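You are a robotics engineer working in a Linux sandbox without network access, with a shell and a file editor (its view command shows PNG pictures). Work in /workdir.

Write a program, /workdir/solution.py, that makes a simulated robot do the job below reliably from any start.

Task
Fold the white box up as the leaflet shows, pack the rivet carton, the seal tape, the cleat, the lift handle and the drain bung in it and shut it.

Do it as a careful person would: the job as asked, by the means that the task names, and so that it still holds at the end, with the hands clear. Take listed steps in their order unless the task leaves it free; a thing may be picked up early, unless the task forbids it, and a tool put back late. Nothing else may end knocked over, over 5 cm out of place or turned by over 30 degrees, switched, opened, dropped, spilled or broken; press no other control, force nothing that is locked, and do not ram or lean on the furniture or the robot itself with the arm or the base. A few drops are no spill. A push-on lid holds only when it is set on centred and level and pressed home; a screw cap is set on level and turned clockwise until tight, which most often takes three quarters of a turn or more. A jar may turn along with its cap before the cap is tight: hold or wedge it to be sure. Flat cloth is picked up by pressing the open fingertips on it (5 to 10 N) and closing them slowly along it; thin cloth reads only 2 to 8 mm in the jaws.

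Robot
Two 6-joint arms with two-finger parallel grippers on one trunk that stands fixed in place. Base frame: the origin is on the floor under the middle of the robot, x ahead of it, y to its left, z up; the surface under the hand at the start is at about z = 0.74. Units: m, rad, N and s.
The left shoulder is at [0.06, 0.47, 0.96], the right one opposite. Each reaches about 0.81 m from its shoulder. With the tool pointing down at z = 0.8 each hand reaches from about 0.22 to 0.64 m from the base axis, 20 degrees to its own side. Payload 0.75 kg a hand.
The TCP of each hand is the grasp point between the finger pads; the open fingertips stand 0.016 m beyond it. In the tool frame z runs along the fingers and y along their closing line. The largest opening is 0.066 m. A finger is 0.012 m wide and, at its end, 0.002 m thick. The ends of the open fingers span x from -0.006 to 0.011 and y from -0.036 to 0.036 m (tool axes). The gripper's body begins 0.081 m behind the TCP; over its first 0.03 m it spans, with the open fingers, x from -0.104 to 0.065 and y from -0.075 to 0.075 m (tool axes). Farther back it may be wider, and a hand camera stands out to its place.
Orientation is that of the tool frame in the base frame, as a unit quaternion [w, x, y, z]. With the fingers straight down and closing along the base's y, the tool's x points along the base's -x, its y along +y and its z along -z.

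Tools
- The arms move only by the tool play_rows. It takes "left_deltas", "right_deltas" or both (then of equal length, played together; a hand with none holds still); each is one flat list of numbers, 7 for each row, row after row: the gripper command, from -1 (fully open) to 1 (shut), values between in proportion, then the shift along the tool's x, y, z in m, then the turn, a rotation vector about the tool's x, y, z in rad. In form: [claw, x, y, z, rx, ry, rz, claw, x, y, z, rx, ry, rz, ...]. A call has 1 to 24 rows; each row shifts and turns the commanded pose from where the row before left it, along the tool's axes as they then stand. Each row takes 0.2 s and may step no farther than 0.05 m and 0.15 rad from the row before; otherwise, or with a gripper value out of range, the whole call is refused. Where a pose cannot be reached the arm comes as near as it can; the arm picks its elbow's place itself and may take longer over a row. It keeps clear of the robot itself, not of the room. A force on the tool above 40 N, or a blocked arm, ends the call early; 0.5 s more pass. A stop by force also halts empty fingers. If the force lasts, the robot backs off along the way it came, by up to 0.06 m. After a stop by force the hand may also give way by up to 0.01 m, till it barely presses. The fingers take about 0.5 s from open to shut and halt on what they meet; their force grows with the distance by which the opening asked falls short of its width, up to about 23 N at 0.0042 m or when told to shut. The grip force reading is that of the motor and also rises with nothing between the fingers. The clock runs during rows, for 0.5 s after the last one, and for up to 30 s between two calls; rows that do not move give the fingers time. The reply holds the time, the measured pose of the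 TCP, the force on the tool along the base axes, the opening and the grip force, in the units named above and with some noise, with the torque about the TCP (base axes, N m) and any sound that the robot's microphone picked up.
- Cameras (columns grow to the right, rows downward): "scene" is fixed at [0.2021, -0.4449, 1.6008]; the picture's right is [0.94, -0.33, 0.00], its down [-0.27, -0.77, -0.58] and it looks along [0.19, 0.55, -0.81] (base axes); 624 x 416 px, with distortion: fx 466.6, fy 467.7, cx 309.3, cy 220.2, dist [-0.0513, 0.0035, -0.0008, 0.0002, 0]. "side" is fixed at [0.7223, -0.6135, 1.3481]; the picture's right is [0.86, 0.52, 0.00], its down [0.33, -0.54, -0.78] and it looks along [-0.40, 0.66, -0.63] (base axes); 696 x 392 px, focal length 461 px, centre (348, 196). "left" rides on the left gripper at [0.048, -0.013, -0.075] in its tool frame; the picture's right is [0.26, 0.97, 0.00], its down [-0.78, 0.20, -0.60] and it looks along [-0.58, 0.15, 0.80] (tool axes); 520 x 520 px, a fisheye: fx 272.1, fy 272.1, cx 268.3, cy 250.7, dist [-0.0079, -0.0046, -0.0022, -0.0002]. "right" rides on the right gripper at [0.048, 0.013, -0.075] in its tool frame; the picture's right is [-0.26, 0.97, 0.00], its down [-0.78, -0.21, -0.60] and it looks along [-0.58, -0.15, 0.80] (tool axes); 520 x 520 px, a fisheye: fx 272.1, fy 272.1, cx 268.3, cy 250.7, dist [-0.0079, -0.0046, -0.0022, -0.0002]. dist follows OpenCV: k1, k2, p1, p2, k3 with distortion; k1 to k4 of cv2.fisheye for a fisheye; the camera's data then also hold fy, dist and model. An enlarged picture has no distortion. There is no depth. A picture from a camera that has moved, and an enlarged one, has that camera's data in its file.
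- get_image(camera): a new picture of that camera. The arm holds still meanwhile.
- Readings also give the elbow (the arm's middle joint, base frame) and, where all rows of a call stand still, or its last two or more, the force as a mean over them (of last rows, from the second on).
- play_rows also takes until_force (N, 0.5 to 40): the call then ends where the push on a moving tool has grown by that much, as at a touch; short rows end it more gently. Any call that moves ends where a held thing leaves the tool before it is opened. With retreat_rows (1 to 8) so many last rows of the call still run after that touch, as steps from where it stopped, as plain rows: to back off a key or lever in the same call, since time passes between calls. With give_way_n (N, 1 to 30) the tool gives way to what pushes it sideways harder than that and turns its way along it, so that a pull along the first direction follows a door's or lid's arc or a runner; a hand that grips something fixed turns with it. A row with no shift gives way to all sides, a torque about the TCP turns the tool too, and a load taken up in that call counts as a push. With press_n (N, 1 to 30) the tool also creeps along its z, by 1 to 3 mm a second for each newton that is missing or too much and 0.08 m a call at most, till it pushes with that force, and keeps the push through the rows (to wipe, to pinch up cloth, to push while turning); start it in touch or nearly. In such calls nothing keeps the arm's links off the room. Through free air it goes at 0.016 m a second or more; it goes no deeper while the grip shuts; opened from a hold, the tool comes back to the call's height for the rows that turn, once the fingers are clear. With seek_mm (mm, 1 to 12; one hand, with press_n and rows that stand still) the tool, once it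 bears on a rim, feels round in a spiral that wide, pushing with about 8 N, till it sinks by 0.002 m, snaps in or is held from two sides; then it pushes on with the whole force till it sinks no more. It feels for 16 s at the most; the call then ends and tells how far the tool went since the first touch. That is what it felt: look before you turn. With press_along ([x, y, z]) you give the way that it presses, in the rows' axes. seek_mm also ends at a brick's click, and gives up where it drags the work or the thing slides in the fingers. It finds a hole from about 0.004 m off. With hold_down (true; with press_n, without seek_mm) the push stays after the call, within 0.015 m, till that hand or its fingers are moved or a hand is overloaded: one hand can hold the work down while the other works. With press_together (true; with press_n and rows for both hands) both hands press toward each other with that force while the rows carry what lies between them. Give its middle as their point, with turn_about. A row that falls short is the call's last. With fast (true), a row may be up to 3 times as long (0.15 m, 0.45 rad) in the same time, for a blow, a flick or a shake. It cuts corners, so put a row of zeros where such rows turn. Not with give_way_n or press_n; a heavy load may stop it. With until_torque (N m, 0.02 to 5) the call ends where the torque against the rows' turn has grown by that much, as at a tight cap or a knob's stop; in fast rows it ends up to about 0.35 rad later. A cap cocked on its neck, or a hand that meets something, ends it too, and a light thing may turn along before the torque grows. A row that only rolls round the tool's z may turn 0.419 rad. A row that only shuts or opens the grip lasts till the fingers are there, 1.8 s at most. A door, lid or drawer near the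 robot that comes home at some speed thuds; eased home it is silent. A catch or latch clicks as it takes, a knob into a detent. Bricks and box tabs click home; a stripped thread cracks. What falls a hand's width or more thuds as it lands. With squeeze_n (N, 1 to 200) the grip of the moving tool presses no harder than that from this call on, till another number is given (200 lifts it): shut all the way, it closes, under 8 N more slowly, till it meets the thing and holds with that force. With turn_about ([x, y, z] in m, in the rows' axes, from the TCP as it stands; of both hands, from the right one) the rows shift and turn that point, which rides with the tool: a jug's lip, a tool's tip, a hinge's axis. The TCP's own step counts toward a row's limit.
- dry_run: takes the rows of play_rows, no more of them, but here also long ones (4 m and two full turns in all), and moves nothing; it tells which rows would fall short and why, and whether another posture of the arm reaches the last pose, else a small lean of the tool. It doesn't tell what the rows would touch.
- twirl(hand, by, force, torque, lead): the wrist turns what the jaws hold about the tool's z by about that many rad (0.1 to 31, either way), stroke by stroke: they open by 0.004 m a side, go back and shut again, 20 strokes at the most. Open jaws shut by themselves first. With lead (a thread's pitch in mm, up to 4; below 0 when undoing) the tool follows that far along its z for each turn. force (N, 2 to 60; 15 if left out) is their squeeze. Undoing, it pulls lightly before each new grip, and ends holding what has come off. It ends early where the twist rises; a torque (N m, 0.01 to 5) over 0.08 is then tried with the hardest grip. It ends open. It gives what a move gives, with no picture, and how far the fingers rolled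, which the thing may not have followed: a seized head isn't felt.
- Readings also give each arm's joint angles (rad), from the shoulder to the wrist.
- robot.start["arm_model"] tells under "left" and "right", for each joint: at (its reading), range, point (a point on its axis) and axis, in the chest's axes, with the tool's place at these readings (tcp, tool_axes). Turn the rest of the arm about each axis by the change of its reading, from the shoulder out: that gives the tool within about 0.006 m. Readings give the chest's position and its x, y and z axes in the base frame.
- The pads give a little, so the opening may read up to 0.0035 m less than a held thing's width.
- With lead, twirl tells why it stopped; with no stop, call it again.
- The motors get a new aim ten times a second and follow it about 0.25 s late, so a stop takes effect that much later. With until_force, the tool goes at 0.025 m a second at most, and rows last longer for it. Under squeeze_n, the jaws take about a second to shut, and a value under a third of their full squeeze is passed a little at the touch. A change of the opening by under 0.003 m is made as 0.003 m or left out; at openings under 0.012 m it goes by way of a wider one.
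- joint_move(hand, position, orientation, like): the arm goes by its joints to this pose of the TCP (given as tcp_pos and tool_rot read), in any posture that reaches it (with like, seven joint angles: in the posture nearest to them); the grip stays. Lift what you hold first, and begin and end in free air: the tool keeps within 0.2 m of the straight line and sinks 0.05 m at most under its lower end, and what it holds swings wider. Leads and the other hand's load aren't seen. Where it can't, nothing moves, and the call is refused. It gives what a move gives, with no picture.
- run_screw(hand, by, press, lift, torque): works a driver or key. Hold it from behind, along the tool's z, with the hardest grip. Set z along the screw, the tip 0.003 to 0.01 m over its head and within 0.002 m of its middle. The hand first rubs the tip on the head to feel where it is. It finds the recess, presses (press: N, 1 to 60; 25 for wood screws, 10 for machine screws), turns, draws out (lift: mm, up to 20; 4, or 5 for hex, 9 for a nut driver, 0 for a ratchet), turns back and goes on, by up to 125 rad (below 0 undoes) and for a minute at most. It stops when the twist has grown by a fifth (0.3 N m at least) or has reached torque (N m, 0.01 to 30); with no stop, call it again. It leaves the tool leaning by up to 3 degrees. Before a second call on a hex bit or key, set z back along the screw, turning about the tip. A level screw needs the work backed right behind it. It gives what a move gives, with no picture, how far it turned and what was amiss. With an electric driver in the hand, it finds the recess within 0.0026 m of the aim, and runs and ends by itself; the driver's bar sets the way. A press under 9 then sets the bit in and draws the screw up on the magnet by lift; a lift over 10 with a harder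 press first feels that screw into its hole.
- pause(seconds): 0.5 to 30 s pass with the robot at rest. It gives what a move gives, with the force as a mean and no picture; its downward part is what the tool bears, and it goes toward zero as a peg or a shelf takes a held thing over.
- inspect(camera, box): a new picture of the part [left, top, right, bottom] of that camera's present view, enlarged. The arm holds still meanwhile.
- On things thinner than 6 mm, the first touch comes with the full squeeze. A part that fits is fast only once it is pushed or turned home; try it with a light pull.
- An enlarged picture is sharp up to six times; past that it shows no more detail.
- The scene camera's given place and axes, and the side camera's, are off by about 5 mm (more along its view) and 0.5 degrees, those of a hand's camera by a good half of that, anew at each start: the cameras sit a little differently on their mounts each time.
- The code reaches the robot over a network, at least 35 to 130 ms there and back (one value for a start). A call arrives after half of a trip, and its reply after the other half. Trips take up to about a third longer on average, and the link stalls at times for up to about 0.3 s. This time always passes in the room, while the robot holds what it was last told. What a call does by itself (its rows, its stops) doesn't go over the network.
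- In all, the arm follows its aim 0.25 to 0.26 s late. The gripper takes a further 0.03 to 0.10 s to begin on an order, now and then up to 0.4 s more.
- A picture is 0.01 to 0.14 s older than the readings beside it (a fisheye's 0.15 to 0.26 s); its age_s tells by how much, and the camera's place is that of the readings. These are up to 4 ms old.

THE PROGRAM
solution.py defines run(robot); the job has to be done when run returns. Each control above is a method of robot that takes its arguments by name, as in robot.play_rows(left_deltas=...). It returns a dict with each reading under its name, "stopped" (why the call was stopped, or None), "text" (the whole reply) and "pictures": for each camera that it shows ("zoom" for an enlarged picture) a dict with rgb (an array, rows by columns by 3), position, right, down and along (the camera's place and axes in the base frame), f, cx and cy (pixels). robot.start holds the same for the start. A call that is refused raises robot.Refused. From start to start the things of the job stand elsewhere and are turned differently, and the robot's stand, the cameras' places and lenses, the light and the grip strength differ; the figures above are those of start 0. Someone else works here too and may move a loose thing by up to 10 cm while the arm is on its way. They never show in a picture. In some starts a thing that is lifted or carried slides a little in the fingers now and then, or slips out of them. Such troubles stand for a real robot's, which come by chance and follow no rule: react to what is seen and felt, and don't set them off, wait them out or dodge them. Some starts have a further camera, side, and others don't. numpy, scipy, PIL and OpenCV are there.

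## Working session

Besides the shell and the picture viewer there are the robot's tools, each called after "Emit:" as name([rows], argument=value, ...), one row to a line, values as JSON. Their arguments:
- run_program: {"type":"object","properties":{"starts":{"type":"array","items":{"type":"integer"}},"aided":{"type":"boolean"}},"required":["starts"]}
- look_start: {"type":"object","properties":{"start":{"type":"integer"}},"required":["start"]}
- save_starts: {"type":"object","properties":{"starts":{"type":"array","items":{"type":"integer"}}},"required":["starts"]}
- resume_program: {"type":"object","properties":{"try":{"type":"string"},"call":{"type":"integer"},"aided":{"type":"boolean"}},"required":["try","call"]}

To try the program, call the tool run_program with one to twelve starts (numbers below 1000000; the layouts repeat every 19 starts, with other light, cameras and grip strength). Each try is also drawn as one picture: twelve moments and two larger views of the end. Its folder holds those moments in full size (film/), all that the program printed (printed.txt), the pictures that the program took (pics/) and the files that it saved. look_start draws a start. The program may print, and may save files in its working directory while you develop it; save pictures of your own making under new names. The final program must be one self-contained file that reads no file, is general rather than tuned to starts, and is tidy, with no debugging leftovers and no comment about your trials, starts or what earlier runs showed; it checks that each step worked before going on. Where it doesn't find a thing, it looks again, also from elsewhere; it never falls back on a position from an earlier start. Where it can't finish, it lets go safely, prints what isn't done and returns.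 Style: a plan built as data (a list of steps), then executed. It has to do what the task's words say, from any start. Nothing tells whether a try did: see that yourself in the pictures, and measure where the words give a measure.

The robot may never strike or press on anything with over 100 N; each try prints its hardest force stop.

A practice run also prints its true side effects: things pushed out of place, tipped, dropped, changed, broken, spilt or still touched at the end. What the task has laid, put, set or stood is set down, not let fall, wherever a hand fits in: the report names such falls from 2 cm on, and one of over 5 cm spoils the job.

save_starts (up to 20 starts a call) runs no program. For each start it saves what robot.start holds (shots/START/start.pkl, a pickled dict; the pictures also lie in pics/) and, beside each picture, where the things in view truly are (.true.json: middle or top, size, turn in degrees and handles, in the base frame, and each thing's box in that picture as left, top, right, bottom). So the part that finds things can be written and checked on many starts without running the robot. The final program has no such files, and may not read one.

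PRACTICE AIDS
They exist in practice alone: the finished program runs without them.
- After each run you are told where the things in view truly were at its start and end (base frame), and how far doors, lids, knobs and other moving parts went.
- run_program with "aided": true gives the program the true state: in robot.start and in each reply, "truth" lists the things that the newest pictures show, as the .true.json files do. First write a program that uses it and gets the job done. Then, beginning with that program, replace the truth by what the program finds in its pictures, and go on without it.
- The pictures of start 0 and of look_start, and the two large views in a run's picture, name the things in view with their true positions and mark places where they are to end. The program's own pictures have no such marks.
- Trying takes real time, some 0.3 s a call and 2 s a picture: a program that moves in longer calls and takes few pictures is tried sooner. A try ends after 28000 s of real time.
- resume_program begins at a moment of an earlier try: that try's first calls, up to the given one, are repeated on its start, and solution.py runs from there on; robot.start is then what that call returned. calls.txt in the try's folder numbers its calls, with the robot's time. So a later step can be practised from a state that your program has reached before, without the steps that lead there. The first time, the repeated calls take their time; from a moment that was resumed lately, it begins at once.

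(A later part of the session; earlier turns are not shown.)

```bash
cd /workdir && cat > /tmp/evf.py <<'E'
exec(open('/workdir/dev/vt.py').read())
import re,collections
A=THINGS[3]
V={'up':A[2],'bar':[("steel",5,x,22,6) for x in (-22,0,22)],'bar4':[("steel",6,x,16,5) for x in (-24,-8,8,24)]}
for d in sorted(glob.glob('runs/106*')):
    run=d[5:]; j,L=load(run); last=None; k=0
    for n,e in sorted(L.items()):
        T=[t for t in e.get('truth') or [] if t['name']==A[0]]
        if not T or e.get('name') not in HANDS or T[0]['tilt']<50 or e['gaps'][e['name']]<0.06: continue
        v=view_of(run,e); v.mount=j.rig.cal.mount[v.name]; o=Overhead([v]); T=T[0]
        c=np.array(T['centre']); w=sample(o.views[0][2],v.project((c+np.outer([-0.04,0,0.04],level(T['yaw'])))))
        if w.min()<0.5: continue
        out=[]
        for parts in V.values():
            th=Thing(A[0],A[1],parts,*A[3:]); s,t=th.find(o,c,0.016)
            s2,t2=th.find(o,(0.48,-0.12),0.3)
            out.append(f"{s:.2f} {(((c-t[:3,3])@rz(np.radians(T['yaw'])))[:2]*1000).round().astype(int)}"+(f" FALSE {s2:.2f}@{t2[:2,3].round(2)}" if np.linalg.norm((t2[:3,3]-c)[:2])>0.03 else ''))
        print(run[9:],n,f"d{np.linalg.norm(c-v.t[:3,3]):.2f}",*out,sep=' | ')
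E
python3 /tmp/evf.py
```

```text
316 | 207 | d0.23 | 0.28 [-1  7] FALSE 0.55@[0.18 0.02] | 0.31 [-2 10] FALSE 0.77@[0.18 0.04] | 0.28 [ 3 10] FALSE 0.77@[0.18 0.04]
317 | 236 | d0.24 | 0.45 [ 4 -2] | 0.86 [0 1] | 0.90 [1 1]
317 | 238 | d0.19 | 0.47 [ 2 -1] | 0.84 [3 1] | 0.88 [3 1]
319 | 251 | d0.25 | 0.31 [-2  8] FALSE 0.38@[0.52 0.11] | 0.82 [-3  5] | 0.87 [-3  6]
319 | 257 | d0.30 | 0.23 [9 0] FALSE 0.37@[0.59 0.03] | 0.70 [2 7] | 0.77 [1 6]
319 | 261 | d0.27 | 0.18 [-3  7] FALSE 0.30@[ 0.31 -0.33] | 0.59 [-5  5] | 0.65 [-4  6]
319 | 279 | d0.25 | 0.28 [-3  5] FALSE 0.38@[0.46 0.12] | 0.66 [-6  5] | 0.73 [-4  6]
321 | 242 | d0.25 | 0.33 [-7 -4] FALSE 0.38@[0.48 0.07] | 0.85 [-4 -4] | 0.90 [-2 -4]
321 | 245 | d0.31 | 0.14 [ -2 -10] FALSE 0.43@[0.39 0.02] | 0.54 [-7 -4] | 0.61 [-7 -5]
321 | 248 | d0.26 | 0.38 [-3 -3] | 0.74 [-1 -3] | 0.80 [-1 -3]
321 | 285 | d0.20 | 0.23 [-16  -3] FALSE 0.30@[0.27 0.03] | 0.76 [-8 -4] | 0.83 [-8 -4]
322 | 244 | d0.24 | 0.39 [-4 -4] | 0.75 [-4 -5] | 0.82 [-2 -5]
322 | 254 | d0.28 | 0.34 [-2  1] | 0.75 [-4 -5] | 0.81 [-6 -4]
322 | 274 | d0.29 | 0.29 [-5  0] FALSE 0.40@[0.18 0.02] | 0.83 [-7 -6] | 0.88 [-8 -5]
324 | 225 | d0.26 | 0.24 [ 8 -3] FALSE 0.37@[0.71 0.02] | 0.89 [4 2] | 0.91 [5 1]
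324 | 228 | d0.31 | 0.57 [14  5] | 0.92 [ 2 -1] | 0.95 [-1  0]
324 | 231 | d0.27 | 0.40 [7 0] | 0.88 [4 1] | 0.92 [3 0]
324 | 238 | d0.30 | 0.62 [12  5] | 0.90 [ 1 -1] | 0.93 [ 2 -1]
324 | 243 | d0.23 | 0.34 [ 7 -1] FALSE 0.40@[0.71 0.03] | 0.90 [4 3] | 0.93 [2 2]
324 | 246 | d0.31 | 0.53 [14  6] | 0.92 [6 0] | 0.95 [3 0]
324 | 249 | d0.27 | 0.39 [ 6 -1] | 0.88 [3 0] | 0.92 [2 0]
324 | 256 | d0.30 | 0.61 [12  6] | 0.93 [ 3 -1] | 0.96 [1 0]
324 | 270 | d0.24 | 0.28 [ 4 -1] FALSE 0.40@[0.72 0.03] | 0.91 [1 4] | 0.91 [2 3]
324 | 273 | d0.31 | 0.51 [10  3] | 0.92 [2 0] | 0.95 [0 0]
324 | 276 | d0.28 | 0.34 [ 4 -3] FALSE 0.37@[0.62 0.04] | 0.89 [2 1] | 0.92 [1 0]
324 | 283 | d0.29 | 0.47 [11  3] | 0.90 [0 0] | 0.93 [-2  0]
324 | 285 | d0.19 | 0.46 [12  4] | 0.90 [0 0] | 0.94 [-2  0]
324 | 296 | d0.23 | 0.44 [-2  0] | 0.84 [-7  0] | 0.88 [-8 -1]
324 | 299 | d0.18 | 0.46 [-2  0] | 0.76 [-8 -2] | 0.83 [-8 -2]
324 | 312 | d0.19 | 0.49 [1 0] | 0.88 [-2  0] | 0.93 [-6  0]
324 | 339 | d0.40 | 0.00 [-10 -22] FALSE 0.40@[0.45 0.09] | 0.00 [  0 -11] FALSE 0.51@[0.45 0.07] | 0.00 [-13 -12] FALSE 0.51@[0.45 0.07]
```

```bash
cd /workdir && bash dev/f.sh job best_place make_room; grep -h "   plan" runs/09[4-9]*/out.txt runs/10[0-4]*/out.txt | awk -F, 'NF>3' | sort | uniq -c
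```

```text
    def best_place(self, paths, things, rising, needed, wanted=0.006):
        """The place for the box, near where it lies, that leaves most room."""
        rig, now = self.rig, np.array([*self.box.t[:2, 3], self.box.yaw])
        states = [self.box] + [self.box.copy({rising: angle}) for angle in (20, 40) if rising]
        shape = np.unique(np.vstack([box_balls(box.put(0, 0, 0), 0.015) for box in states]), axis=0)

        def merit(p, least):
            cost, balls = 0.012 * np.linalg.norm((p - now) * [1, 1, 0.15]), shape.copy()
            balls[:, :2] = shape[:, :2] @ rz(p[2])[:2, :2].T + p[:2]
            clear = min(rig.ground.room(balls), off_deck(balls))
            room = wanted if p is now else min(wanted, clear - 0.003, 5 * clear)
            if rising:
                room = min(room, off_deck(balls) - 0.009)
            for thing in things:
                room = min(room, 0.2 * (cdist(balls[:, :2], thing.t[None, :2, 3]).min() - 0.06))
            for path in paths(self.box.put(*p)) if room - cost > least else ():
                room = min(room, rig.room(**path)) if room - cost > least else room
            return room - cost

        stay = merit(now, -1)
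        best = max(stay + 0.002, needed), now
        if stay < 0.001:
            grid = list(itertools.product(np.arange(0.30, 0.47, 0.03), np.arange(0.06, 0.31, 0.04), (-0.4, -0.2, 0, 0.2)))
            steps = np.array(list(itertools.product((-1, 0, 1), repeat=3))) * [0.01, 0.014, 0.07]
            for k in range(3):
                for p in best[1] + steps / k if k else np.array(grid):
                    best = max(best, (merit(p, best[0]), p), key=first)
            note_place(stay, best, paths)
        return self.box.put(*best[1])
    def make_room(self, paths, things=(), rising=None, needed=-1):
        """Bring the box to where there is room for the hands' paths, for taking these things and for a rising panel."""
        for attempt in range(7):
            step = difference(self.best_place(paths, things, rising, needed).t, self.box.t)
            length = np.linalg.norm(step * [1, 1, 1, 0, 0, 0.15])
            if length < 0.008:
                return
            way = [self.box.put(*(self.box.t[:2, 3] + k * step[:2]), self.box.yaw + k * step[5]) for k in np.linspace(0, 1, 6)]
            sides = [s for s in SIDES if self.box[SIDES[s]] > 75]
            self.leave_tray()
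            self.drag(way, sides) if sides else self.slide(way, length, 5 + 1.5 * attempt)
      1    plan left (180, -56, -14, np.float64(0.028)) False
      1    plan left (270, -48, 0, np.float64(0.019)) False
      4    plan left (270, -56, 0, np.float64(0.019)) False
      1    plan left (90, -56, 0, np.float64(0.019)) False
      1    plan left (90, 32, 0, np.float64(0.011399999999999999)) False
      1    plan left (90, 48, 0, np.float64(0.011399999999999999)) False
      1    plan left (90, 48, 0, np.float64(0.019)) False
```

```bash
cd /workdir && cat > /tmp/e.py <<'E'
exec(open('/workdir/dev/ed.py').read())
ed('things',
'''        self.name, self.parts, self.squeeze, self.t, self.fell = name, parts, squeeze, None, False
        self.size, self.grip, self.slot = (np.array(a) / 1000 for a in (size, grip, slot))
''','''        self.name, self.looks, self.squeeze, self.t = name, [(1.0, parts)], squeeze, None
        self.size, self.grip, self.slot = (np.array(a) / 1000 for a in (size, grip, slot))
        self.symmetry = 1 if self.round else 360 if grip[0] else 180

    def fell(self):
        """From now on it may lie on its side."""
        if self.name in ON_ITS_SIDE:
            parts, grip = ON_ITS_SIDE[self.name]
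            self.looks[1:], self.grip = [(0.75, parts)], np.array(grip) / 1000
''',
'''much else on the table is grey, and what fell may lie on its side."""
        return SEEN if self.parts[0][0] in ("blue", "red") else 0.42 if self.fell else 0.5''',
'''much else on the table is grey."""
        return SEEN if any(part[0] in ("blue", "red") for _, parts in self.looks for part in parts) else 0.5''',
'1 if self.round else 360 if self.grip[0] else 180))','self.symmetry))',
'def masks(self, yaw, cell):','def masks(self, parts, yaw, cell):',
'Weights on each of its parts','Weights on each of these parts',
'way in self.parts]','way in parts]','width in self.parts]','width in parts]',
'def seek(self, overhead, centre','def seek(self, parts, overhead, centre',
'for part in self.parts]','for part in parts]','self.masks(yaw, cell)','self.masks(parts, yaw, cell)',
'''     (-10, 10, 20), (-21, 32), 15),
]''','''     (-10, 10, 20), (-21, 32), 15),
]
# Parts and grip after a fall. The cleat is then taken by one leg, as a fingertip would jam between the two.
ON_ITS_SIDE = {"cleat": ([("dark", 9, x, 28, 12) for x in (-29, 0, 29)], (11, 9, 15)),
               "lift handle": ([("steel", 6, x, 16, 5) for x in (-24, -8, 8, 24)], (0, 4, 8))}''')
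put('things','''
    def find(self, overhead, centre, half):
        found = []
        for weight, parts in self.looks:
            _, p, yaw = self.seek(parts, overhead, centre, half, 0.002, np.radians(np.arange(0, 360, 6)))
            score, p, yaw = self.seek(parts, overhead, p, 0.006, 0.001, yaw + np.radians(np.arange(-8, 9)))
            found.append((weight * score, pose(p, rz(yaw))))
        return max(found, key=first)
''')
ed('moves','''    goal = Goal([thing.grip[0], 0, 0.003], r, min(thing.width(turn) + 0.018 + 0.0007 * abs(skew), OPEN))
''','''    lowest = min(0.003, thing.grip[1] / 3)
    goal = Goal(UP * lowest, r, min(thing.width(turn) + 0.018 + 0.0007 * abs(skew), OPEN))
''','0.015 if thing.fell else 0.012','0.012')
ed('job','''        thing.t, thing.fell = place, thing.fell or not arrived
        if not arrived and not self.seek_thing(thing, rig.lost_at):
            require(in_tray(self.box, pose(rig.lost_at, DOWN), 0.03), f"the {thing.name} was lost")
            thing.t = self.box.t''','''        thing.t = place
        if not arrived:
            thing.fell()
            if not self.seek_thing(thing, rig.lost_at):
                require(in_tray(self.box, pose(rig.lost_at, DOWN), 0.03), f"the {thing.name} was lost")
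                thing.t = self.box.t''')
ed('packing','''        self.into_box = {}
        for hand, grip in self.ways:
            if grip[2] == 0 and thing.width(grip[0]) == thing.grip[2]:
                room, slot = max(((self.room(hand, grip, t), t) for t in slots(box, thing, grip[0])), key=first)
                if room > 0:
                    self.into_box[hand, grip] = slot
''','''        puts = {(hand, grip): max(((self.room(hand, grip, t), t) for t in slots(box, thing, grip[0])), key=first)
                for hand, grip in self.ways if grip[2] == 0 and thing.width(grip[0]) == thing.grip[2]}
        most = max(map(first, puts.values()))
        require(most > -0.004, f"no hand can set the {thing.name} into the box")
        self.into_box = {way: slot for way, (room, slot) in puts.items() if room > min(most - 0.001, 0)}
''','''        pull = unit((shoulder(hand) - thing.t[:3, 3]) * [1, 1, 0])
        return hand, grip, pose(thing.t[:3, 3] + 0.06 * pull, thing.t[:3, :3])''','''        ends = [thing.t[:3, 3] - 0.06 * level(bearing(hand, thing.t[:3, 3]) + aside) for aside in (0, -20, 20, -40, 40)]
        end = max(ends, key=lambda p: min(self.rig.ground.room(np.array([[*p, thing.size[0] / 2]])), 0))
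        return hand, grip, pose(end, thing.t[:3, :3])''')
ed('devtools','Thing.fell = False\n','')
ed('devtools',"    else: JOB = Job(spy)\n","""        for n, t in JOB.things.items():
            if not hasattr(t, 'looks'): JOB.things[n] = Thing(*next(a for a in THINGS if a[0] == n)); JOB.things[n].t = t.t
    else: JOB = Job(spy)
""")
E
python3 /tmp/e.py; grep -n "def bearing" -A2 dev/moves.py; python3 - <<'E'
s=open('/workdir/dev/x3.py').read()
s=s.replace("o = next((o for o in opts if self.room(**{h: o}) > 0), g)","o = next((o for o in opts if self.room(**{h: [g.towards(o, k) for k in np.linspace(0, 1, 8)]}) > 0 and np.abs(self.joints_for(h, o) - self.joints_for(h, g)).max() < 1.2), g)")
s=s.replace("(('rivet carton', 2), ('seal tape', 2), ('cleat', 3), ('lift handle', 3), ('drain bung', 1))","(('rivet carton', 0), ('seal tape', 0), ('cleat', 1), ('lift handle', 2), ('drain bung', 0))")
s=s.replace("    if not STATE: j.survey(); snap('survey')\n","")
s=s.replace("    if not STATE: Job.make_room = lambda *a, **k: None\n","")
s=s.replace("thing.fell and","len(thing.looks) > 1 and")
i=s.index("    for name, drops in")
s=s[:i]+'''    def pack2(self, name, _p=Job.pack):
        if self.attempt == 0: left[0] = {'cleat': 1, 'lift handle': 2}.get(name, 0)
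        _p(self, name)
    for k, st in enumerate(PLAN):
        if st[1] is Job.pack: PLAN[k] = (st[0], pack2, *st[2:])
    whole(j)
'''+open('/workdir/dev/all.py').read().replace('def experiment','def whole')
open('/workdir/dev/x4.py','w').write(s)
E
python3 dev/mk.py x4; sed -n '/^PLAN/,$p' dev/job.py; cat dev/tail.py
```

```text
244:def bearing(hand, p):
245-    """The heading (degrees) from a shoulder to a point."""
246-    return np.degrees(np.arctan2(*(p[:2] - shoulder(hand)[:2])[::-1]))
PLAN = [
    ("find the blank and the things", Job.survey, (), []),
    *[(f"fold the {SIDES[s]} side up", Job.fold_side, (s,), [SIDES[s], ear_name(s, -1), ear_name(s, 1)]) for s in (1, -1)],
    *[(f"fold the {ear_name(*ear)} in", Job.fold_ear, ear, [ear_name(*ear)]) for ear in ((-1, 1), (1, 1), (1, -1), (-1, -1))],
    ("raise the front wall", Job.raise_front, (), ["front"]),
    ("roll the inner wall over", Job.roll_front, (), FRONT),
    ("press the tabs home", Job.lock_front, (), FRONT),
    ("lift the lid off the table", Job.stand_lid, (), ["back"]),
    *[(f"{verb} the {SIDES[s]} wing", step, (s,), ["back", SIDES[s] + " wing"])
      for s in (1, -1) for verb, step in (("fold", Job.fold_wing), ("crease", Job.crease_wing))],
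    ("fold the flap", Job.fold_flap, (), LID),
    ("bring the tray near the things", Job.ready_tray, (), []),
    *[(f"pack the {entry[0]}", Job.pack, entry[:1], []) for entry in THINGS],
    ("shut the lid", Job.shut_box, (), LID),
    ("take the hands away", Job.park, (), []),
]
ATTEMPTS = 5


def carry_out(job, step, args, creases):
    """Do a step; after trouble stand back, see how the box lies and try again. Gives the last trouble, if it never worked."""
    trouble = None
    for attempt in range(ATTEMPTS):
        job.attempt = attempt
        try:
            if attempt:
                job.stand_back()
                if job.box:
                    job.find_box(creases)
            step(job, *args)
            return None
        except (Trouble, job.rig.robot.Refused, ValueError) as error:
            trouble = error
    return trouble


def run(robot):
    job = Job(robot)
    for k, (what, *how) in enumerate(PLAN):
        trouble = carry_out(job, *how)
        if trouble:
            with contextlib.suppress(Trouble, robot.Refused):
                job.stand_back()
            print(f"Could not {what}: {trouble}.")
            print("Not done:", "; ".join(entry[0] for entry in PLAN[k:]))
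            return
        print("Done:", what + (f" (attempt {job.attempt + 1})" if job.attempt else ""))
```

Emit:
run_program(starts=[319,316,322,324,321,317], aided=true)

```text
start 319: the program ran to its end; ended at 0 s after 0 calls; force stops 0; side effects: none; picture: runs/107_start319/film.png
truly, at the start (base frame, m): white box middle [0.329, 0.251, 0.741], turned 28.0 degrees; rivet carton middle [0.441, -0.058, 0.75], turned -123.0 degrees; white box inside top [0.328, 0.252, 0.743], turned 28.0 degrees; seal tape middle [0.401, -0.154, 0.749], turned -178.0 degrees; cleat middle [0.583, -0.077, 0.749], turned 124.0 degrees; lift handle middle [0.279, -0.141, 0.75], turned -32.0 degrees; drain bung middle [0.281, -0.037, 0.75], turned 15.0 degrees; lamp rocker middle [0.32, -0.28, 0.759], turned -87.0 degrees; white box front wall middle [0.376, 0.161, 0.741], turned to -0.0 degrees (shut 90.0, open 0.0); white box wall top middle [0.389, 0.136, 0.741], turned to -0.0 degrees (shut 90.0, open 0.0); white box back wall middle [0.281, 0.34, 0.741], turned to -0.0 degrees (shut 90.0, open 0.0); white box right side middle [0.44, 0.309, 0.741], turned to 0.0 degrees (shut 90.0, open 0.0); white box left side middle [0.217, 0.192, 0.741], turned to 0.0 degrees (shut 90.0, open 0.0); voltmeter middle [0.405, -0.295, 0.754], turned -86.0 degrees; white box inner wall middle [0.401, 0.112, 0.741], turned to -0.0 degrees (shut 90.0, open 0.0); white box right front ear middle [0.488, 0.219, 0.741], turned to -0.0 degrees (shut 90.0, open 0.0)
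truly, at the end (base frame, m): white box middle [0.329, 0.251, 0.741], turned 28.0 degrees; rivet carton middle [0.441, -0.058, 0.75], turned -123.0 degrees; white box inside top [0.328, 0.252, 0.743], turned 28.0 degrees; seal tape middle [0.401, -0.154, 0.749], turned -178.0 degrees; cleat middle [0.583, -0.077, 0.749], turned 124.0 degrees; lift handle middle [0.279, -0.141, 0.75], turned -32.0 degrees; drain bung middle [0.281, -0.037, 0.75], turned 15.0 degrees; lamp rocker middle [0.32, -0.28, 0.759], turned -87.0 degrees; white box front wall middle [0.376, 0.161, 0.741], turned to -0.0 degrees (shut 90.0, open 0.0); white box wall top middle [0.389, 0.136, 0.741], turned to -0.0 degrees (shut 90.0, open 0.0); white box back wall middle [0.281, 0.34, 0.741], turned to -0.0 degrees (shut 90.0, open 0.0); white box right side middle [0.44, 0.309, 0.741], turned to 0.0 degrees (shut 90.0, open 0.0); white box left side middle [0.217, 0.192, 0.741], turned to 0.0 degrees (shut 90.0, open 0.0); voltmeter middle [0.405, -0.295, 0.754], turned -86.0 degrees; white box inner wall middle [0.401, 0.112, 0.741], turned to -0.0 degrees (shut 90.0, open 0.0); white box right front ear middle [0.488, 0.219, 0.741], turned to -0.0 degrees (shut 90.0, open 0.0)
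truly, parts that move: white box front wall turns from 90 (shut) to 0 (open) degrees: -0 at the start, -0 to -0 on the way, -0 at the end; white box wall top turns from 90 (shut) to 0 (open) degrees: -0 at the start, -0 to -0 on the way, -0 at the end; white box back wall turns from 90 (shut) to 0 (open) degrees: -0 at the start, -0 to -0 on the way, -0 at the end; white box right side turns from 90 (shut) to 0 (open) degrees: 0 at the start, 0 to 0 on the way, 0 at the end; white box left side turns from 90 (shut) to 0 (open) degrees: 0 at the start, 0 to 0 on the way, 0 at the end; white box inner wall turns from 90 (shut) to 0 (open) degrees: -0 at the start, -0 to -0 on the way, -0 at the end; white box right front ear turns from 90 (shut) to 0 (open) degrees: -0 at the start, -0 to -0 on the way, -0 at the end

start 316: the program ran to its end; ended at 0 s after 0 calls; force stops 0; side effects: none; picture: runs/107_start316/film.png
truly, at the start (base frame, m): white box middle [0.414, 0.212, 0.741], turned 1.0 degrees; rivet carton middle [0.304, -0.219, 0.75], turned -29.0 degrees; white box inside top [0.414, 0.214, 0.743], turned 1.0 degrees; seal tape middle [0.539, -0.081, 0.749], turned -146.0 degrees; cleat middle [0.554, -0.271, 0.749], turned 38.0 degrees; lift handle middle [0.353, -0.049, 0.75], turned 119.0 degrees; drain bung middle [0.443, -0.11, 0.75], turned -19.0 degrees; white box left front ear middle [0.29, 0.107, 0.741], turned to -0.0 degrees (shut 90.0, open 0.0); white box front wall middle [0.416, 0.111, 0.741], turned to -0.0 degrees (shut 90.0, open 0.0); white box wall top middle [0.417, 0.083, 0.741], turned to -0.0 degrees (shut 90.0, open 0.0); white box left side middle [0.288, 0.21, 0.741], turned to 0.0 degrees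 (shut 90.0, open 0.0); white box inner wall middle [0.418, 0.056, 0.741], turned to -0.0 degrees (shut 90.0, open 0.0); white box left back ear middle [0.286, 0.311, 0.741], turned to 0.0 degrees (shut 90.0, open 0.0); white box back wall middle [0.412, 0.314, 0.741], turned to -0.0 degrees (shut 90.0, open 0.0); white box right front ear middle [0.542, 0.113, 0.741], turned to -0.0 degrees (shut 90.0, open 0.0); white box right side middle [0.541, 0.215, 0.741], turned to 0.0 degrees (shut 90.0, open 0.0)
truly, at the end (base frame, m): white box middle [0.414, 0.212, 0.741], turned 1.0 degrees; rivet carton middle [0.304, -0.219, 0.75], turned -29.0 degrees; white box inside top [0.414, 0.214, 0.743], turned 1.0 degrees; seal tape middle [0.539, -0.081, 0.749], turned -146.0 degrees; cleat middle [0.554, -0.271, 0.749], turned 38.0 degrees; lift handle middle [0.353, -0.049, 0.75], turned 119.0 degrees; drain bung middle [0.443, -0.11, 0.75], turned -19.0 degrees; white box left front ear middle [0.29, 0.107, 0.741], turned to -0.0 degrees (shut 90.0, open 0.0); white box front wall middle [0.416, 0.111, 0.741], turned to -0.0 degrees (shut 90.0, open 0.0); white box wall top middle [0.417, 0.083, 0.741], turned to -0.0 degrees (shut 90.0, open 0.0); white box left side middle [0.288, 0.21, 0.741], turned to 0.0 degrees (shut 90.0, open 0.0); white box inner wall middle [0.418, 0.056, 0.741], turned to -0.0 degrees (shut 90.0, open 0.0); white box left back ear middle [0.286, 0.311, 0.741], turned to 0.0 degrees (shut 90.0, open 0.0); white box back wall middle [0.412, 0.314, 0.741], turned to -0.0 degrees (shut 90.0, open 0.0); white box right front ear middle [0.542, 0.113, 0.741], turned to -0.0 degrees (shut 90.0, open 0.0); white box right side middle [0.541,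 0.215, 0.741], turned to 0.0 degrees (shut 90.0, open 0.0)
truly, parts that move: white box left front ear turns from 90 (shut) to 0 (open) degrees: -0 at the start, -0 to -0 on the way, -0 at the end; white box front wall turns from 90 (shut) to 0 (open) degrees: -0 at the start, -0 to -0 on the way, -0 at the end; white box wall top turns from 90 (shut) to 0 (open) degrees: -0 at the start, -0 to -0 on the way, -0 at the end; white box left side turns from 90 (shut) to 0 (open) degrees: 0 at the start, 0 to 0 on the way, 0 at the end; white box inner wall turns from 90 (shut) to 0 (open) degrees: -0 at the start, -0 to -0 on the way, -0 at the end; white box left back ear turns from 90 (shut) to 0 (open) degrees: 0 at the start, 0 to 0 on the way, 0 at the end; white box back wall turns from 90 (shut) to 0 (open) degrees: -0 at the start, -0 to -0 on the way, -0 at the end; white box right front ear turns from 90 (shut) to 0 (open) degrees: -0 at the start, -0 to -0 on the way, -0 at the end

start 322: the program ran to its end; ended at 0 s after 0 calls; force stops 0; side effects: none; picture: runs/107_start322/film.png
truly, at the start (base frame, m): white box middle [0.362, 0.187, 0.741], turned 16.0 degrees; rivet carton middle [0.283, -0.16, 0.75], turned -20.0 degrees; white box inside top [0.362, 0.188, 0.743], turned 16.0 degrees; seal tape middle [0.555, -0.169, 0.749], turned 166.0 degrees; cleat middle [0.403, -0.036, 0.749], turned -156.0 degrees; lift handle middle [0.431, -0.117, 0.75], turned -31.0 degrees; drain bung middle [0.292, -0.063, 0.75], turned 0.0 degrees; lamp rocker middle [0.37, -0.33, 0.759], turned -87.0 degrees; white box left front ear middle [0.27, 0.053, 0.741], turned to -0.0 degrees (shut 90.0, open 0.0); white box left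 side middle [0.241, 0.151, 0.741], turned to 0.0 degrees (shut 90.0, open 0.0); lamp rocker middle [0.37, -0.386, 0.759], turned -94.0 degrees; voltmeter middle [0.455, -0.345, 0.754], turned -86.0 degrees; white box front wall middle [0.391, 0.09, 0.741], turned to -0.0 degrees (shut 90.0, open 0.0); white box wall top middle [0.399, 0.063, 0.741], turned to -0.0 degrees (shut 90.0, open 0.0); white box inner wall middle [0.407, 0.037, 0.741], turned to -0.0 degrees (shut 90.0, open 0.0); white box left back ear middle [0.213, 0.248, 0.741], turned to 0.0 degrees (shut 90.0, open 0.0)
truly, at the end (base frame, m): white box middle [0.362, 0.187, 0.741], turned 16.0 degrees; rivet carton middle [0.283, -0.16, 0.75], turned -20.0 degrees; white box inside top [0.362, 0.188, 0.743], turned 16.0 degrees; seal tape middle [0.555, -0.169, 0.749], turned 166.0 degrees; cleat middle [0.403, -0.036, 0.749], turned -156.0 degrees; lift handle middle [0.431, -0.117, 0.75], turned -31.0 degrees; drain bung middle [0.292, -0.063, 0.75], turned 0.0 degrees; lamp rocker middle [0.37, -0.33, 0.759], turned -87.0 degrees; white box left front ear middle [0.27, 0.053, 0.741], turned to -0.0 degrees (shut 90.0, open 0.0); white box left side middle [0.241, 0.151, 0.741], turned to 0.0 degrees (shut 90.0, open 0.0); lamp rocker middle [0.37, -0.386, 0.759], turned -94.0 degrees; voltmeter middle [0.455, -0.345, 0.754], turned -86.0 degrees; white box front wall middle [0.391, 0.09, 0.741], turned to -0.0 degrees (shut 90.0, open 0.0); white box wall top middle [0.399, 0.063, 0.741], turned to -0.0 degrees (shut 90.0, open 0.0); white box inner wall middle [0.407, 0.037, 0.741], turned to -0.0 degrees (shut 90.0, open 0.0); white box left back ear middle [0.213, 0.248, 0.741], turned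 to 0.0 degrees (shut 90.0, open 0.0)
truly, parts that move: white box left front ear turns from 90 (shut) to 0 (open) degrees: -0 at the start, -0 to -0 on the way, -0 at the end; white box left side turns from 90 (shut) to 0 (open) degrees: 0 at the start, 0 to 0 on the way, 0 at the end; white box front wall turns from 90 (shut) to 0 (open) degrees: -0 at the start, -0 to -0 on the way, -0 at the end; white box wall top turns from 90 (shut) to 0 (open) degrees: -0 at the start, -0 to -0 on the way, -0 at the end; white box inner wall turns from 90 (shut) to 0 (open) degrees: -0 at the start, -0 to -0 on the way, -0 at the end; white box left back ear turns from 90 (shut) to 0 (open) degrees: 0 at the start, 0 to 0 on the way, 0 at the end

start 324: the program ran to its end; ended at 0 s after 0 calls; force stops 0; side effects: none; picture: runs/107_start324/film.png
truly, at the start (base frame, m): white box middle [0.31, 0.175, 0.741], turned -1.0 degrees; rivet carton middle [0.394, -0.08, 0.75], turned -134.0 degrees; white box inside top [0.31, 0.177, 0.743], turned -1.0 degrees; seal tape middle [0.524, -0.23, 0.749], turned -107.0 degrees; cleat middle [0.368, -0.257, 0.749], turned 150.0 degrees; lift handle middle [0.513, -0.061, 0.75], turned 115.0 degrees; drain bung middle [0.295, -0.109, 0.75], turned 32.0 degrees; lamp rocker middle [0.37, -0.33, 0.759], turned -87.0 degrees; voltmeter middle [0.455, -0.345, 0.754], turned -86.0 degrees; lamp rocker middle [0.37, -0.386, 0.759], turned -94.0 degrees; white box front wall middle [0.308, 0.074, 0.741], turned to -0.0 degrees (shut 90.0, open 0.0); white box wall top middle [0.307, 0.046, 0.741], turned to -0.0 degrees (shut 90.0, open 0.0); white box right side middle [0.436, 0.173, 0.741], turned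 to 0.0 degrees (shut 90.0, open 0.0); white box inner wall middle [0.307, 0.019, 0.741], turned to -0.0 degrees (shut 90.0, open 0.0); white box right front ear middle [0.434, 0.071, 0.741], turned to -0.0 degrees (shut 90.0, open 0.0); cube relay middle [0.53, -0.355, 0.758], turned -85.0 degrees
truly, at the end (base frame, m): white box middle [0.31, 0.175, 0.741], turned -1.0 degrees; rivet carton middle [0.394, -0.08, 0.75], turned -134.0 degrees; white box inside top [0.31, 0.177, 0.743], turned -1.0 degrees; seal tape middle [0.524, -0.23, 0.749], turned -107.0 degrees; cleat middle [0.368, -0.257, 0.749], turned 150.0 degrees; lift handle middle [0.513, -0.061, 0.75], turned 115.0 degrees; drain bung middle [0.295, -0.109, 0.75], turned 32.0 degrees; lamp rocker middle [0.37, -0.33, 0.759], turned -87.0 degrees; voltmeter middle [0.455, -0.345, 0.754], turned -86.0 degrees; lamp rocker middle [0.37, -0.386, 0.759], turned -94.0 degrees; white box front wall middle [0.308, 0.074, 0.741], turned to -0.0 degrees (shut 90.0, open 0.0); white box wall top middle [0.307, 0.046, 0.741], turned to -0.0 degrees (shut 90.0, open 0.0); white box right side middle [0.436, 0.173, 0.741], turned to 0.0 degrees (shut 90.0, open 0.0); white box inner wall middle [0.307, 0.019, 0.741], turned to -0.0 degrees (shut 90.0, open 0.0); white box right front ear middle [0.434, 0.071, 0.741], turned to -0.0 degrees (shut 90.0, open 0.0); cube relay middle [0.53, -0.355, 0.758], turned -85.0 degrees
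truly, parts that move: white box front wall turns from 90 (shut) to 0 (open) degrees: -0 at the start, -0 to -0 on the way, -0 at the end; white box wall top turns from 90 (shut) to 0 (open) degrees: -0 at the start, -0 to -0 on the way, -0 at the end; white box right side turns from 90 (shut) to 0 (open) degrees: 0 at the start, 0 to 0 on the way, 0 at the end; white box inner wall turns from 90 (shut) to 0 (open) degrees: -0 at the start, -0 to -0 on the way, -0 at the end; white box right front ear turns from 90 (shut) to 0 (open) degrees: -0 at the start, -0 to -0 on the way, -0 at the end

start 321: the program ran to its end; ended at 0 s after 0 calls; force stops 0; side effects: none; picture: runs/107_start321/film.png
truly, at the start (base frame, m): white box middle [0.331, 0.182, 0.741], turned 34.0 degrees; rivet carton middle [0.511, -0.04, 0.75], turned 90.0 degrees; white box inside top [0.33, 0.183, 0.743], turned 34.0 degrees; seal tape middle [0.504, -0.235, 0.749], turned 27.0 degrees; cleat middle [0.569, -0.124, 0.749], turned 178.0 degrees; lift handle middle [0.417, -0.061, 0.75], turned 60.0 degrees; drain bung middle [0.411, -0.204, 0.75], turned -23.0 degrees; white box front wall middle [0.387, 0.098, 0.741], turned to -0.0 degrees (shut 90.0, open 0.0); white box wall top middle [0.403, 0.075, 0.741], turned to -0.0 degrees (shut 90.0, open 0.0); white box left front ear middle [0.283, 0.027, 0.741], turned to -0.0 degrees (shut 90.0, open 0.0); white box inner wall middle [0.418, 0.052, 0.741], turned to -0.0 degrees (shut 90.0, open 0.0); white box left side middle [0.226, 0.112, 0.741], turned to 0.0 degrees (shut 90.0, open 0.0); lamp rocker middle [0.32, -0.33, 0.759], turned -87.0 degrees; white box right front ear middle [0.493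, 0.167, 0.741], turned to -0.0 degrees (shut 90.0, open 0.0); white box back wall middle [0.274, 0.266, 0.741], turned to -0.0 degrees (shut 90.0, open 0.0); white box right side middle [0.436, 0.252, 0.741], turned to 0.0 degrees (shut 90.0, open 0.0)
truly, at the end (base frame, m): white box middle [0.331, 0.182, 0.741], turned 34.0 degrees; rivet carton middle [0.511, -0.04, 0.75], turned 90.0 degrees; white box inside top [0.33, 0.183, 0.743], turned 34.0 degrees; seal tape middle [0.504, -0.235, 0.749], turned 27.0 degrees; cleat middle [0.569, -0.124, 0.749], turned 178.0 degrees; lift handle middle [0.417, -0.061, 0.75], turned 60.0 degrees; drain bung middle [0.411, -0.204, 0.75], turned -23.0 degrees; white box front wall middle [0.387, 0.098, 0.741], turned to -0.0 degrees (shut 90.0, open 0.0); white box wall top middle [0.403, 0.075, 0.741], turned to -0.0 degrees (shut 90.0, open 0.0); white box left front ear middle [0.283, 0.027, 0.741], turned to -0.0 degrees (shut 90.0, open 0.0); white box inner wall middle [0.418, 0.052, 0.741], turned to -0.0 degrees (shut 90.0, open 0.0); white box left side middle [0.226, 0.112, 0.741], turned to 0.0 degrees (shut 90.0, open 0.0); lamp rocker middle [0.32, -0.33, 0.759], turned -87.0 degrees; white box right front ear middle [0.493, 0.167, 0.741], turned to -0.0 degrees (shut 90.0, open 0.0); white box back wall middle [0.274, 0.266, 0.741], turned to -0.0 degrees (shut 90.0, open 0.0); white box right side middle [0.436, 0.252, 0.741], turned to 0.0 degrees (shut 90.0, open 0.0)
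truly, parts that move: white box front wall turns from 90 (shut) to 0 (open) degrees: -0 at the start, -0 to -0 on the way, -0 at the end; white box wall top turns from 90 (shut) to 0 (open) degrees: -0 at the start, -0 to -0 on the way, -0 at the end; white box left front ear turns from 90 (shut) to 0 (open) degrees: -0 at the start, -0 to -0 on the way, -0 at the end; white box inner wall turns from 90 (shut) to 0 (open) degrees: -0 at the start, -0 to -0 on the way, -0 at the end; white box left side turns from 90 (shut) to 0 (open) degrees: 0 at the start, 0 to 0 on the way, 0 at the end; white box right front ear turns from 90 (shut) to 0 (open) degrees: -0 at the start, -0 to -0 on the way, -0 at the end; white box back wall turns from 90 (shut) to 0 (open) degrees: -0 at the start, -0 to -0 on the way, -0 at the end; white box right side turns from 90 (shut) to 0 (open) degrees: 0 at the start, 0 to 0 on the way, 0 at the end

start 317: the program ran to its end; ended at 0 s after 0 calls; force stops 0; side effects: none; picture: runs/107_start317/film.png
truly, at the start (base frame, m): white box middle [0.35, 0.149, 0.741], turned -11.0 degrees; rivet carton middle [0.335, -0.312, 0.75], turned -141.0 degrees; white box inside top [0.35, 0.15, 0.743], turned -11.0 degrees; seal tape middle [0.479, -0.23, 0.749], turned 99.0 degrees; cleat middle [0.541, -0.03, 0.749], turned -68.0 degrees; lift handle middle [0.427, -0.1, 0.75], turned 81.0 degrees; drain bung middle [0.326, -0.186, 0.75], turned -30.0 degrees; lamp rocker middle [0.32, -0.38, 0.759], turned -87.0 degrees; voltmeter middle [0.405, -0.395, 0.754], turned -86.0 degrees; white box front wall middle [0.331, 0.049, 0.741], turned to -0.0 degrees (shut 90.0, open 0.0); cube relay middle [0.48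, -0.405, 0.758], turned -85.0 degrees; white box wall top middle [0.326, 0.022, 0.741], turned to -0.0 degrees (shut 90.0, open 0.0); lamp rocker middle [0.32, -0.436, 0.759], turned -94.0 degrees; white box inner wall middle [0.321, -0.005, 0.741], turned to -0.0 degrees (shut 90.0, open 0.0); white box left side middle [0.226, 0.172, 0.741], turned to 0.0 degrees (shut 90.0, open 0.0); power outlet barrel middle [0.405, -0.47, 0.76], turned -90.0 degrees
truly, at the end (base frame, m): white box middle [0.35, 0.149, 0.741], turned -11.0 degrees; rivet carton middle [0.335, -0.312, 0.75], turned -141.0 degrees; white box inside top [0.35, 0.15, 0.743], turned -11.0 degrees; seal tape middle [0.479, -0.23, 0.749], turned 99.0 degrees; cleat middle [0.541, -0.03, 0.749], turned -68.0 degrees; lift handle middle [0.427, -0.1, 0.75], turned 81.0 degrees; drain bung middle [0.326, -0.186, 0.75], turned -30.0 degrees; lamp rocker middle [0.32, -0.38, 0.759], turned -87.0 degrees; voltmeter middle [0.405, -0.395, 0.754], turned -86.0 degrees; white box front wall middle [0.331, 0.049, 0.741], turned to -0.0 degrees (shut 90.0, open 0.0); cube relay middle [0.48, -0.405, 0.758], turned -85.0 degrees; white box wall top middle [0.326, 0.022, 0.741], turned to -0.0 degrees (shut 90.0, open 0.0); lamp rocker middle [0.32, -0.436, 0.759], turned -94.0 degrees; white box inner wall middle [0.321, -0.005, 0.741], turned to -0.0 degrees (shut 90.0, open 0.0); white box left side middle [0.226, 0.172, 0.741], turned to 0.0 degrees (shut 90.0, open 0.0); power outlet barrel middle [0.405, -0.47, 0.76], turned -90.0 degrees
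truly, parts that move: white box front wall turns from 90 (shut) to 0 (open) degrees: -0 at the start, -0 to -0 on the way, -0 at the end; white box wall top turns from 90 (shut) to 0 (open) degrees: -0 at the start, -0 to -0 on the way, -0 at the end; white box inner wall turns from 90 (shut) to 0 (open) degrees: -0 at the start, -0 to -0 on the way, -0 at the end; white box left side turns from 90 (shut) to 0 (open) degrees: 0 at the start, 0 to 0 on the way, 0 at the end
```

```bash
cd /workdir && for d in runs/107*; do echo "# $d"; grep -E "DROPPED|true |TROUBLE|== snap.*(pack|away)|Error" $d/out.txt | sed -e 's/  */ /g' -e 's/true \[\([^]]*\)\]/\1/' -e 's/ok True/+/' -e 's/ok False/NO/' -e 's/ t=.*//' -e 's/== snap//' -e 's/pack the //' | cut -c1-90 | uniq | tr '\n' ';' ; echo; done; python3 dev/inside.py 107; python3 /tmp/c4.py 107
```

```text
# runs/107_start316
AttributeError: 'NoneType' object has no attribute 't';
# runs/107_start317
AttributeError: 'NoneType' object has no attribute 't';
# runs/107_start319
AttributeError: 'NoneType' object has no attribute 't';
# runs/107_start321
AttributeError: 'NoneType' object has no attribute 't';
# runs/107_start322
AttributeError: 'NoneType' object has no attribute 't';
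# runs/107_start324
AttributeError: 'NoneType' object has no attribute 't';Traceback (most recent call last):
  File "/workdir/dev/inside.py", line 11, in <module>
    print(d[5:],*[f"{n[:4]}{last[n][1]}{'' if not last[n][2] else ' tilt '+str(last[n][2])}" for n in N])
                            ~~~~^^^
KeyError: 'rivet carton'
```

```bash
cd /workdir && sed -i 's/; rng = np.random.default_rng.*$//' dev/x4.py && python3 dev/mk.py x4 && cat dev/x4.py | head -30 && cat > /tmp/q.py <<'E'
exec(open('/workdir/dev/vt.py').read())
j,L=load('104_start312')
import zlib,pickle
for A in THINGS:
    th=Thing(*A); th.t=pose([0.45,-0.15,TABLE],rz(0.3)); th.fell()
    e=[e for e in L.values() if e.get('name')=='right'][3]; v=view_of('104_start312',e); v.mount=j.rig.cal.mount['right']
    print(th.name, th.sure, round(th.find(Overhead([v]),(0.5,-0.2),0.12)[0],2), th.align(th.t), Packer(j.rig,j.box.copy({'back':35,'lid':0}),th).plan()[:2])
    th.t=pose([0.67,-0.1,TABLE],rz(0.3))
    try: print(Packer(j.rig,j.box.copy({'back':35,'lid':0}),th).fetch()[2][:2,3]*1000)
    except Trouble as x: print(x)
E
python3 /tmp/q.py
```

```text
def experiment(j):
    j.attempt = 0
    old = Rig.move; left = [0]
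    def dropping(self, speed=0.1, rest=0, trims=None, squeeze=200, **paths):
        old(self, speed, rest, trims, squeeze, **paths)
        if speed == 0.12 and squeeze < 100 and left[0] > 0:
            (h, _), = paths.items(); g = self.goal[h]
            if g.p[2] < TABLE + 0.06: return
            left[0] -= 1
            opts = [g.but(UP * -0.02, r=g.r @ rx(np.radians(a))) for a in (40, -40, 30, -30, 20, -20, 0)]
            o = next((o for o in opts if self.room(**{h: [g.towards(o, k) for k in np.linspace(0, 1, 8)]}) > 0 and np.abs(self.joints_for(h, o) - self.joints_for(h, g)).max() < 1.2), g)
            old(self, squeeze=squeeze, **{h: o})
            old(self, rest=5, **{h: o.but(gap=OPEN)}); old(self, rest=3, **{h: g})
            print('   DROPPED', self.robot.n)
    Rig.move = dropping
    def sight2(self, thing, hand, near, _s=Job.sight):
        ok = _s(self, thing, hand, near)
        T = [x for x in self.rig.robot.truth or [] if x['name'] == thing.name]
        if len(thing.looks) > 1 and T: print('      true', T[0]['centre'], T[0]['tilt'], 'ok', ok)
        return ok
    Job.sight = sight2
    def pack2(self, name, _p=Job.pack):
        if self.attempt == 0: left[0] = {'cleat': 1, 'lift handle': 2}.get(name, 0)
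        _p(self, name)
    for k, st in enumerate(PLAN):
        if st[1] is Job.pack: PLAN[k] = (st[0], pack2, *st[2:])
    whole(j)
def whole(j):
    j.step = getattr(j, 'step', 0)
    while j.step < min(len(PLAN), UNTIL):
rivet carton 0.3 0.0 True ('right', (0, -16, 0))
[ 618.7  -131.12]
seal tape 0.5 0.33 True ('right', (0, 0, 0))
[ 618.7  -131.12]
cleat 0.5 0.82 True ('right', (0, -8, 0))
[ 618.7  -131.12]
lift handle 0.5 0.53 True ('right', (0, 16, 0))
[ 618.7  -131.12]
drain bung 0.3 0.0 True ('right', (0, -16, 0))
[ 618.7  -131.12]
```

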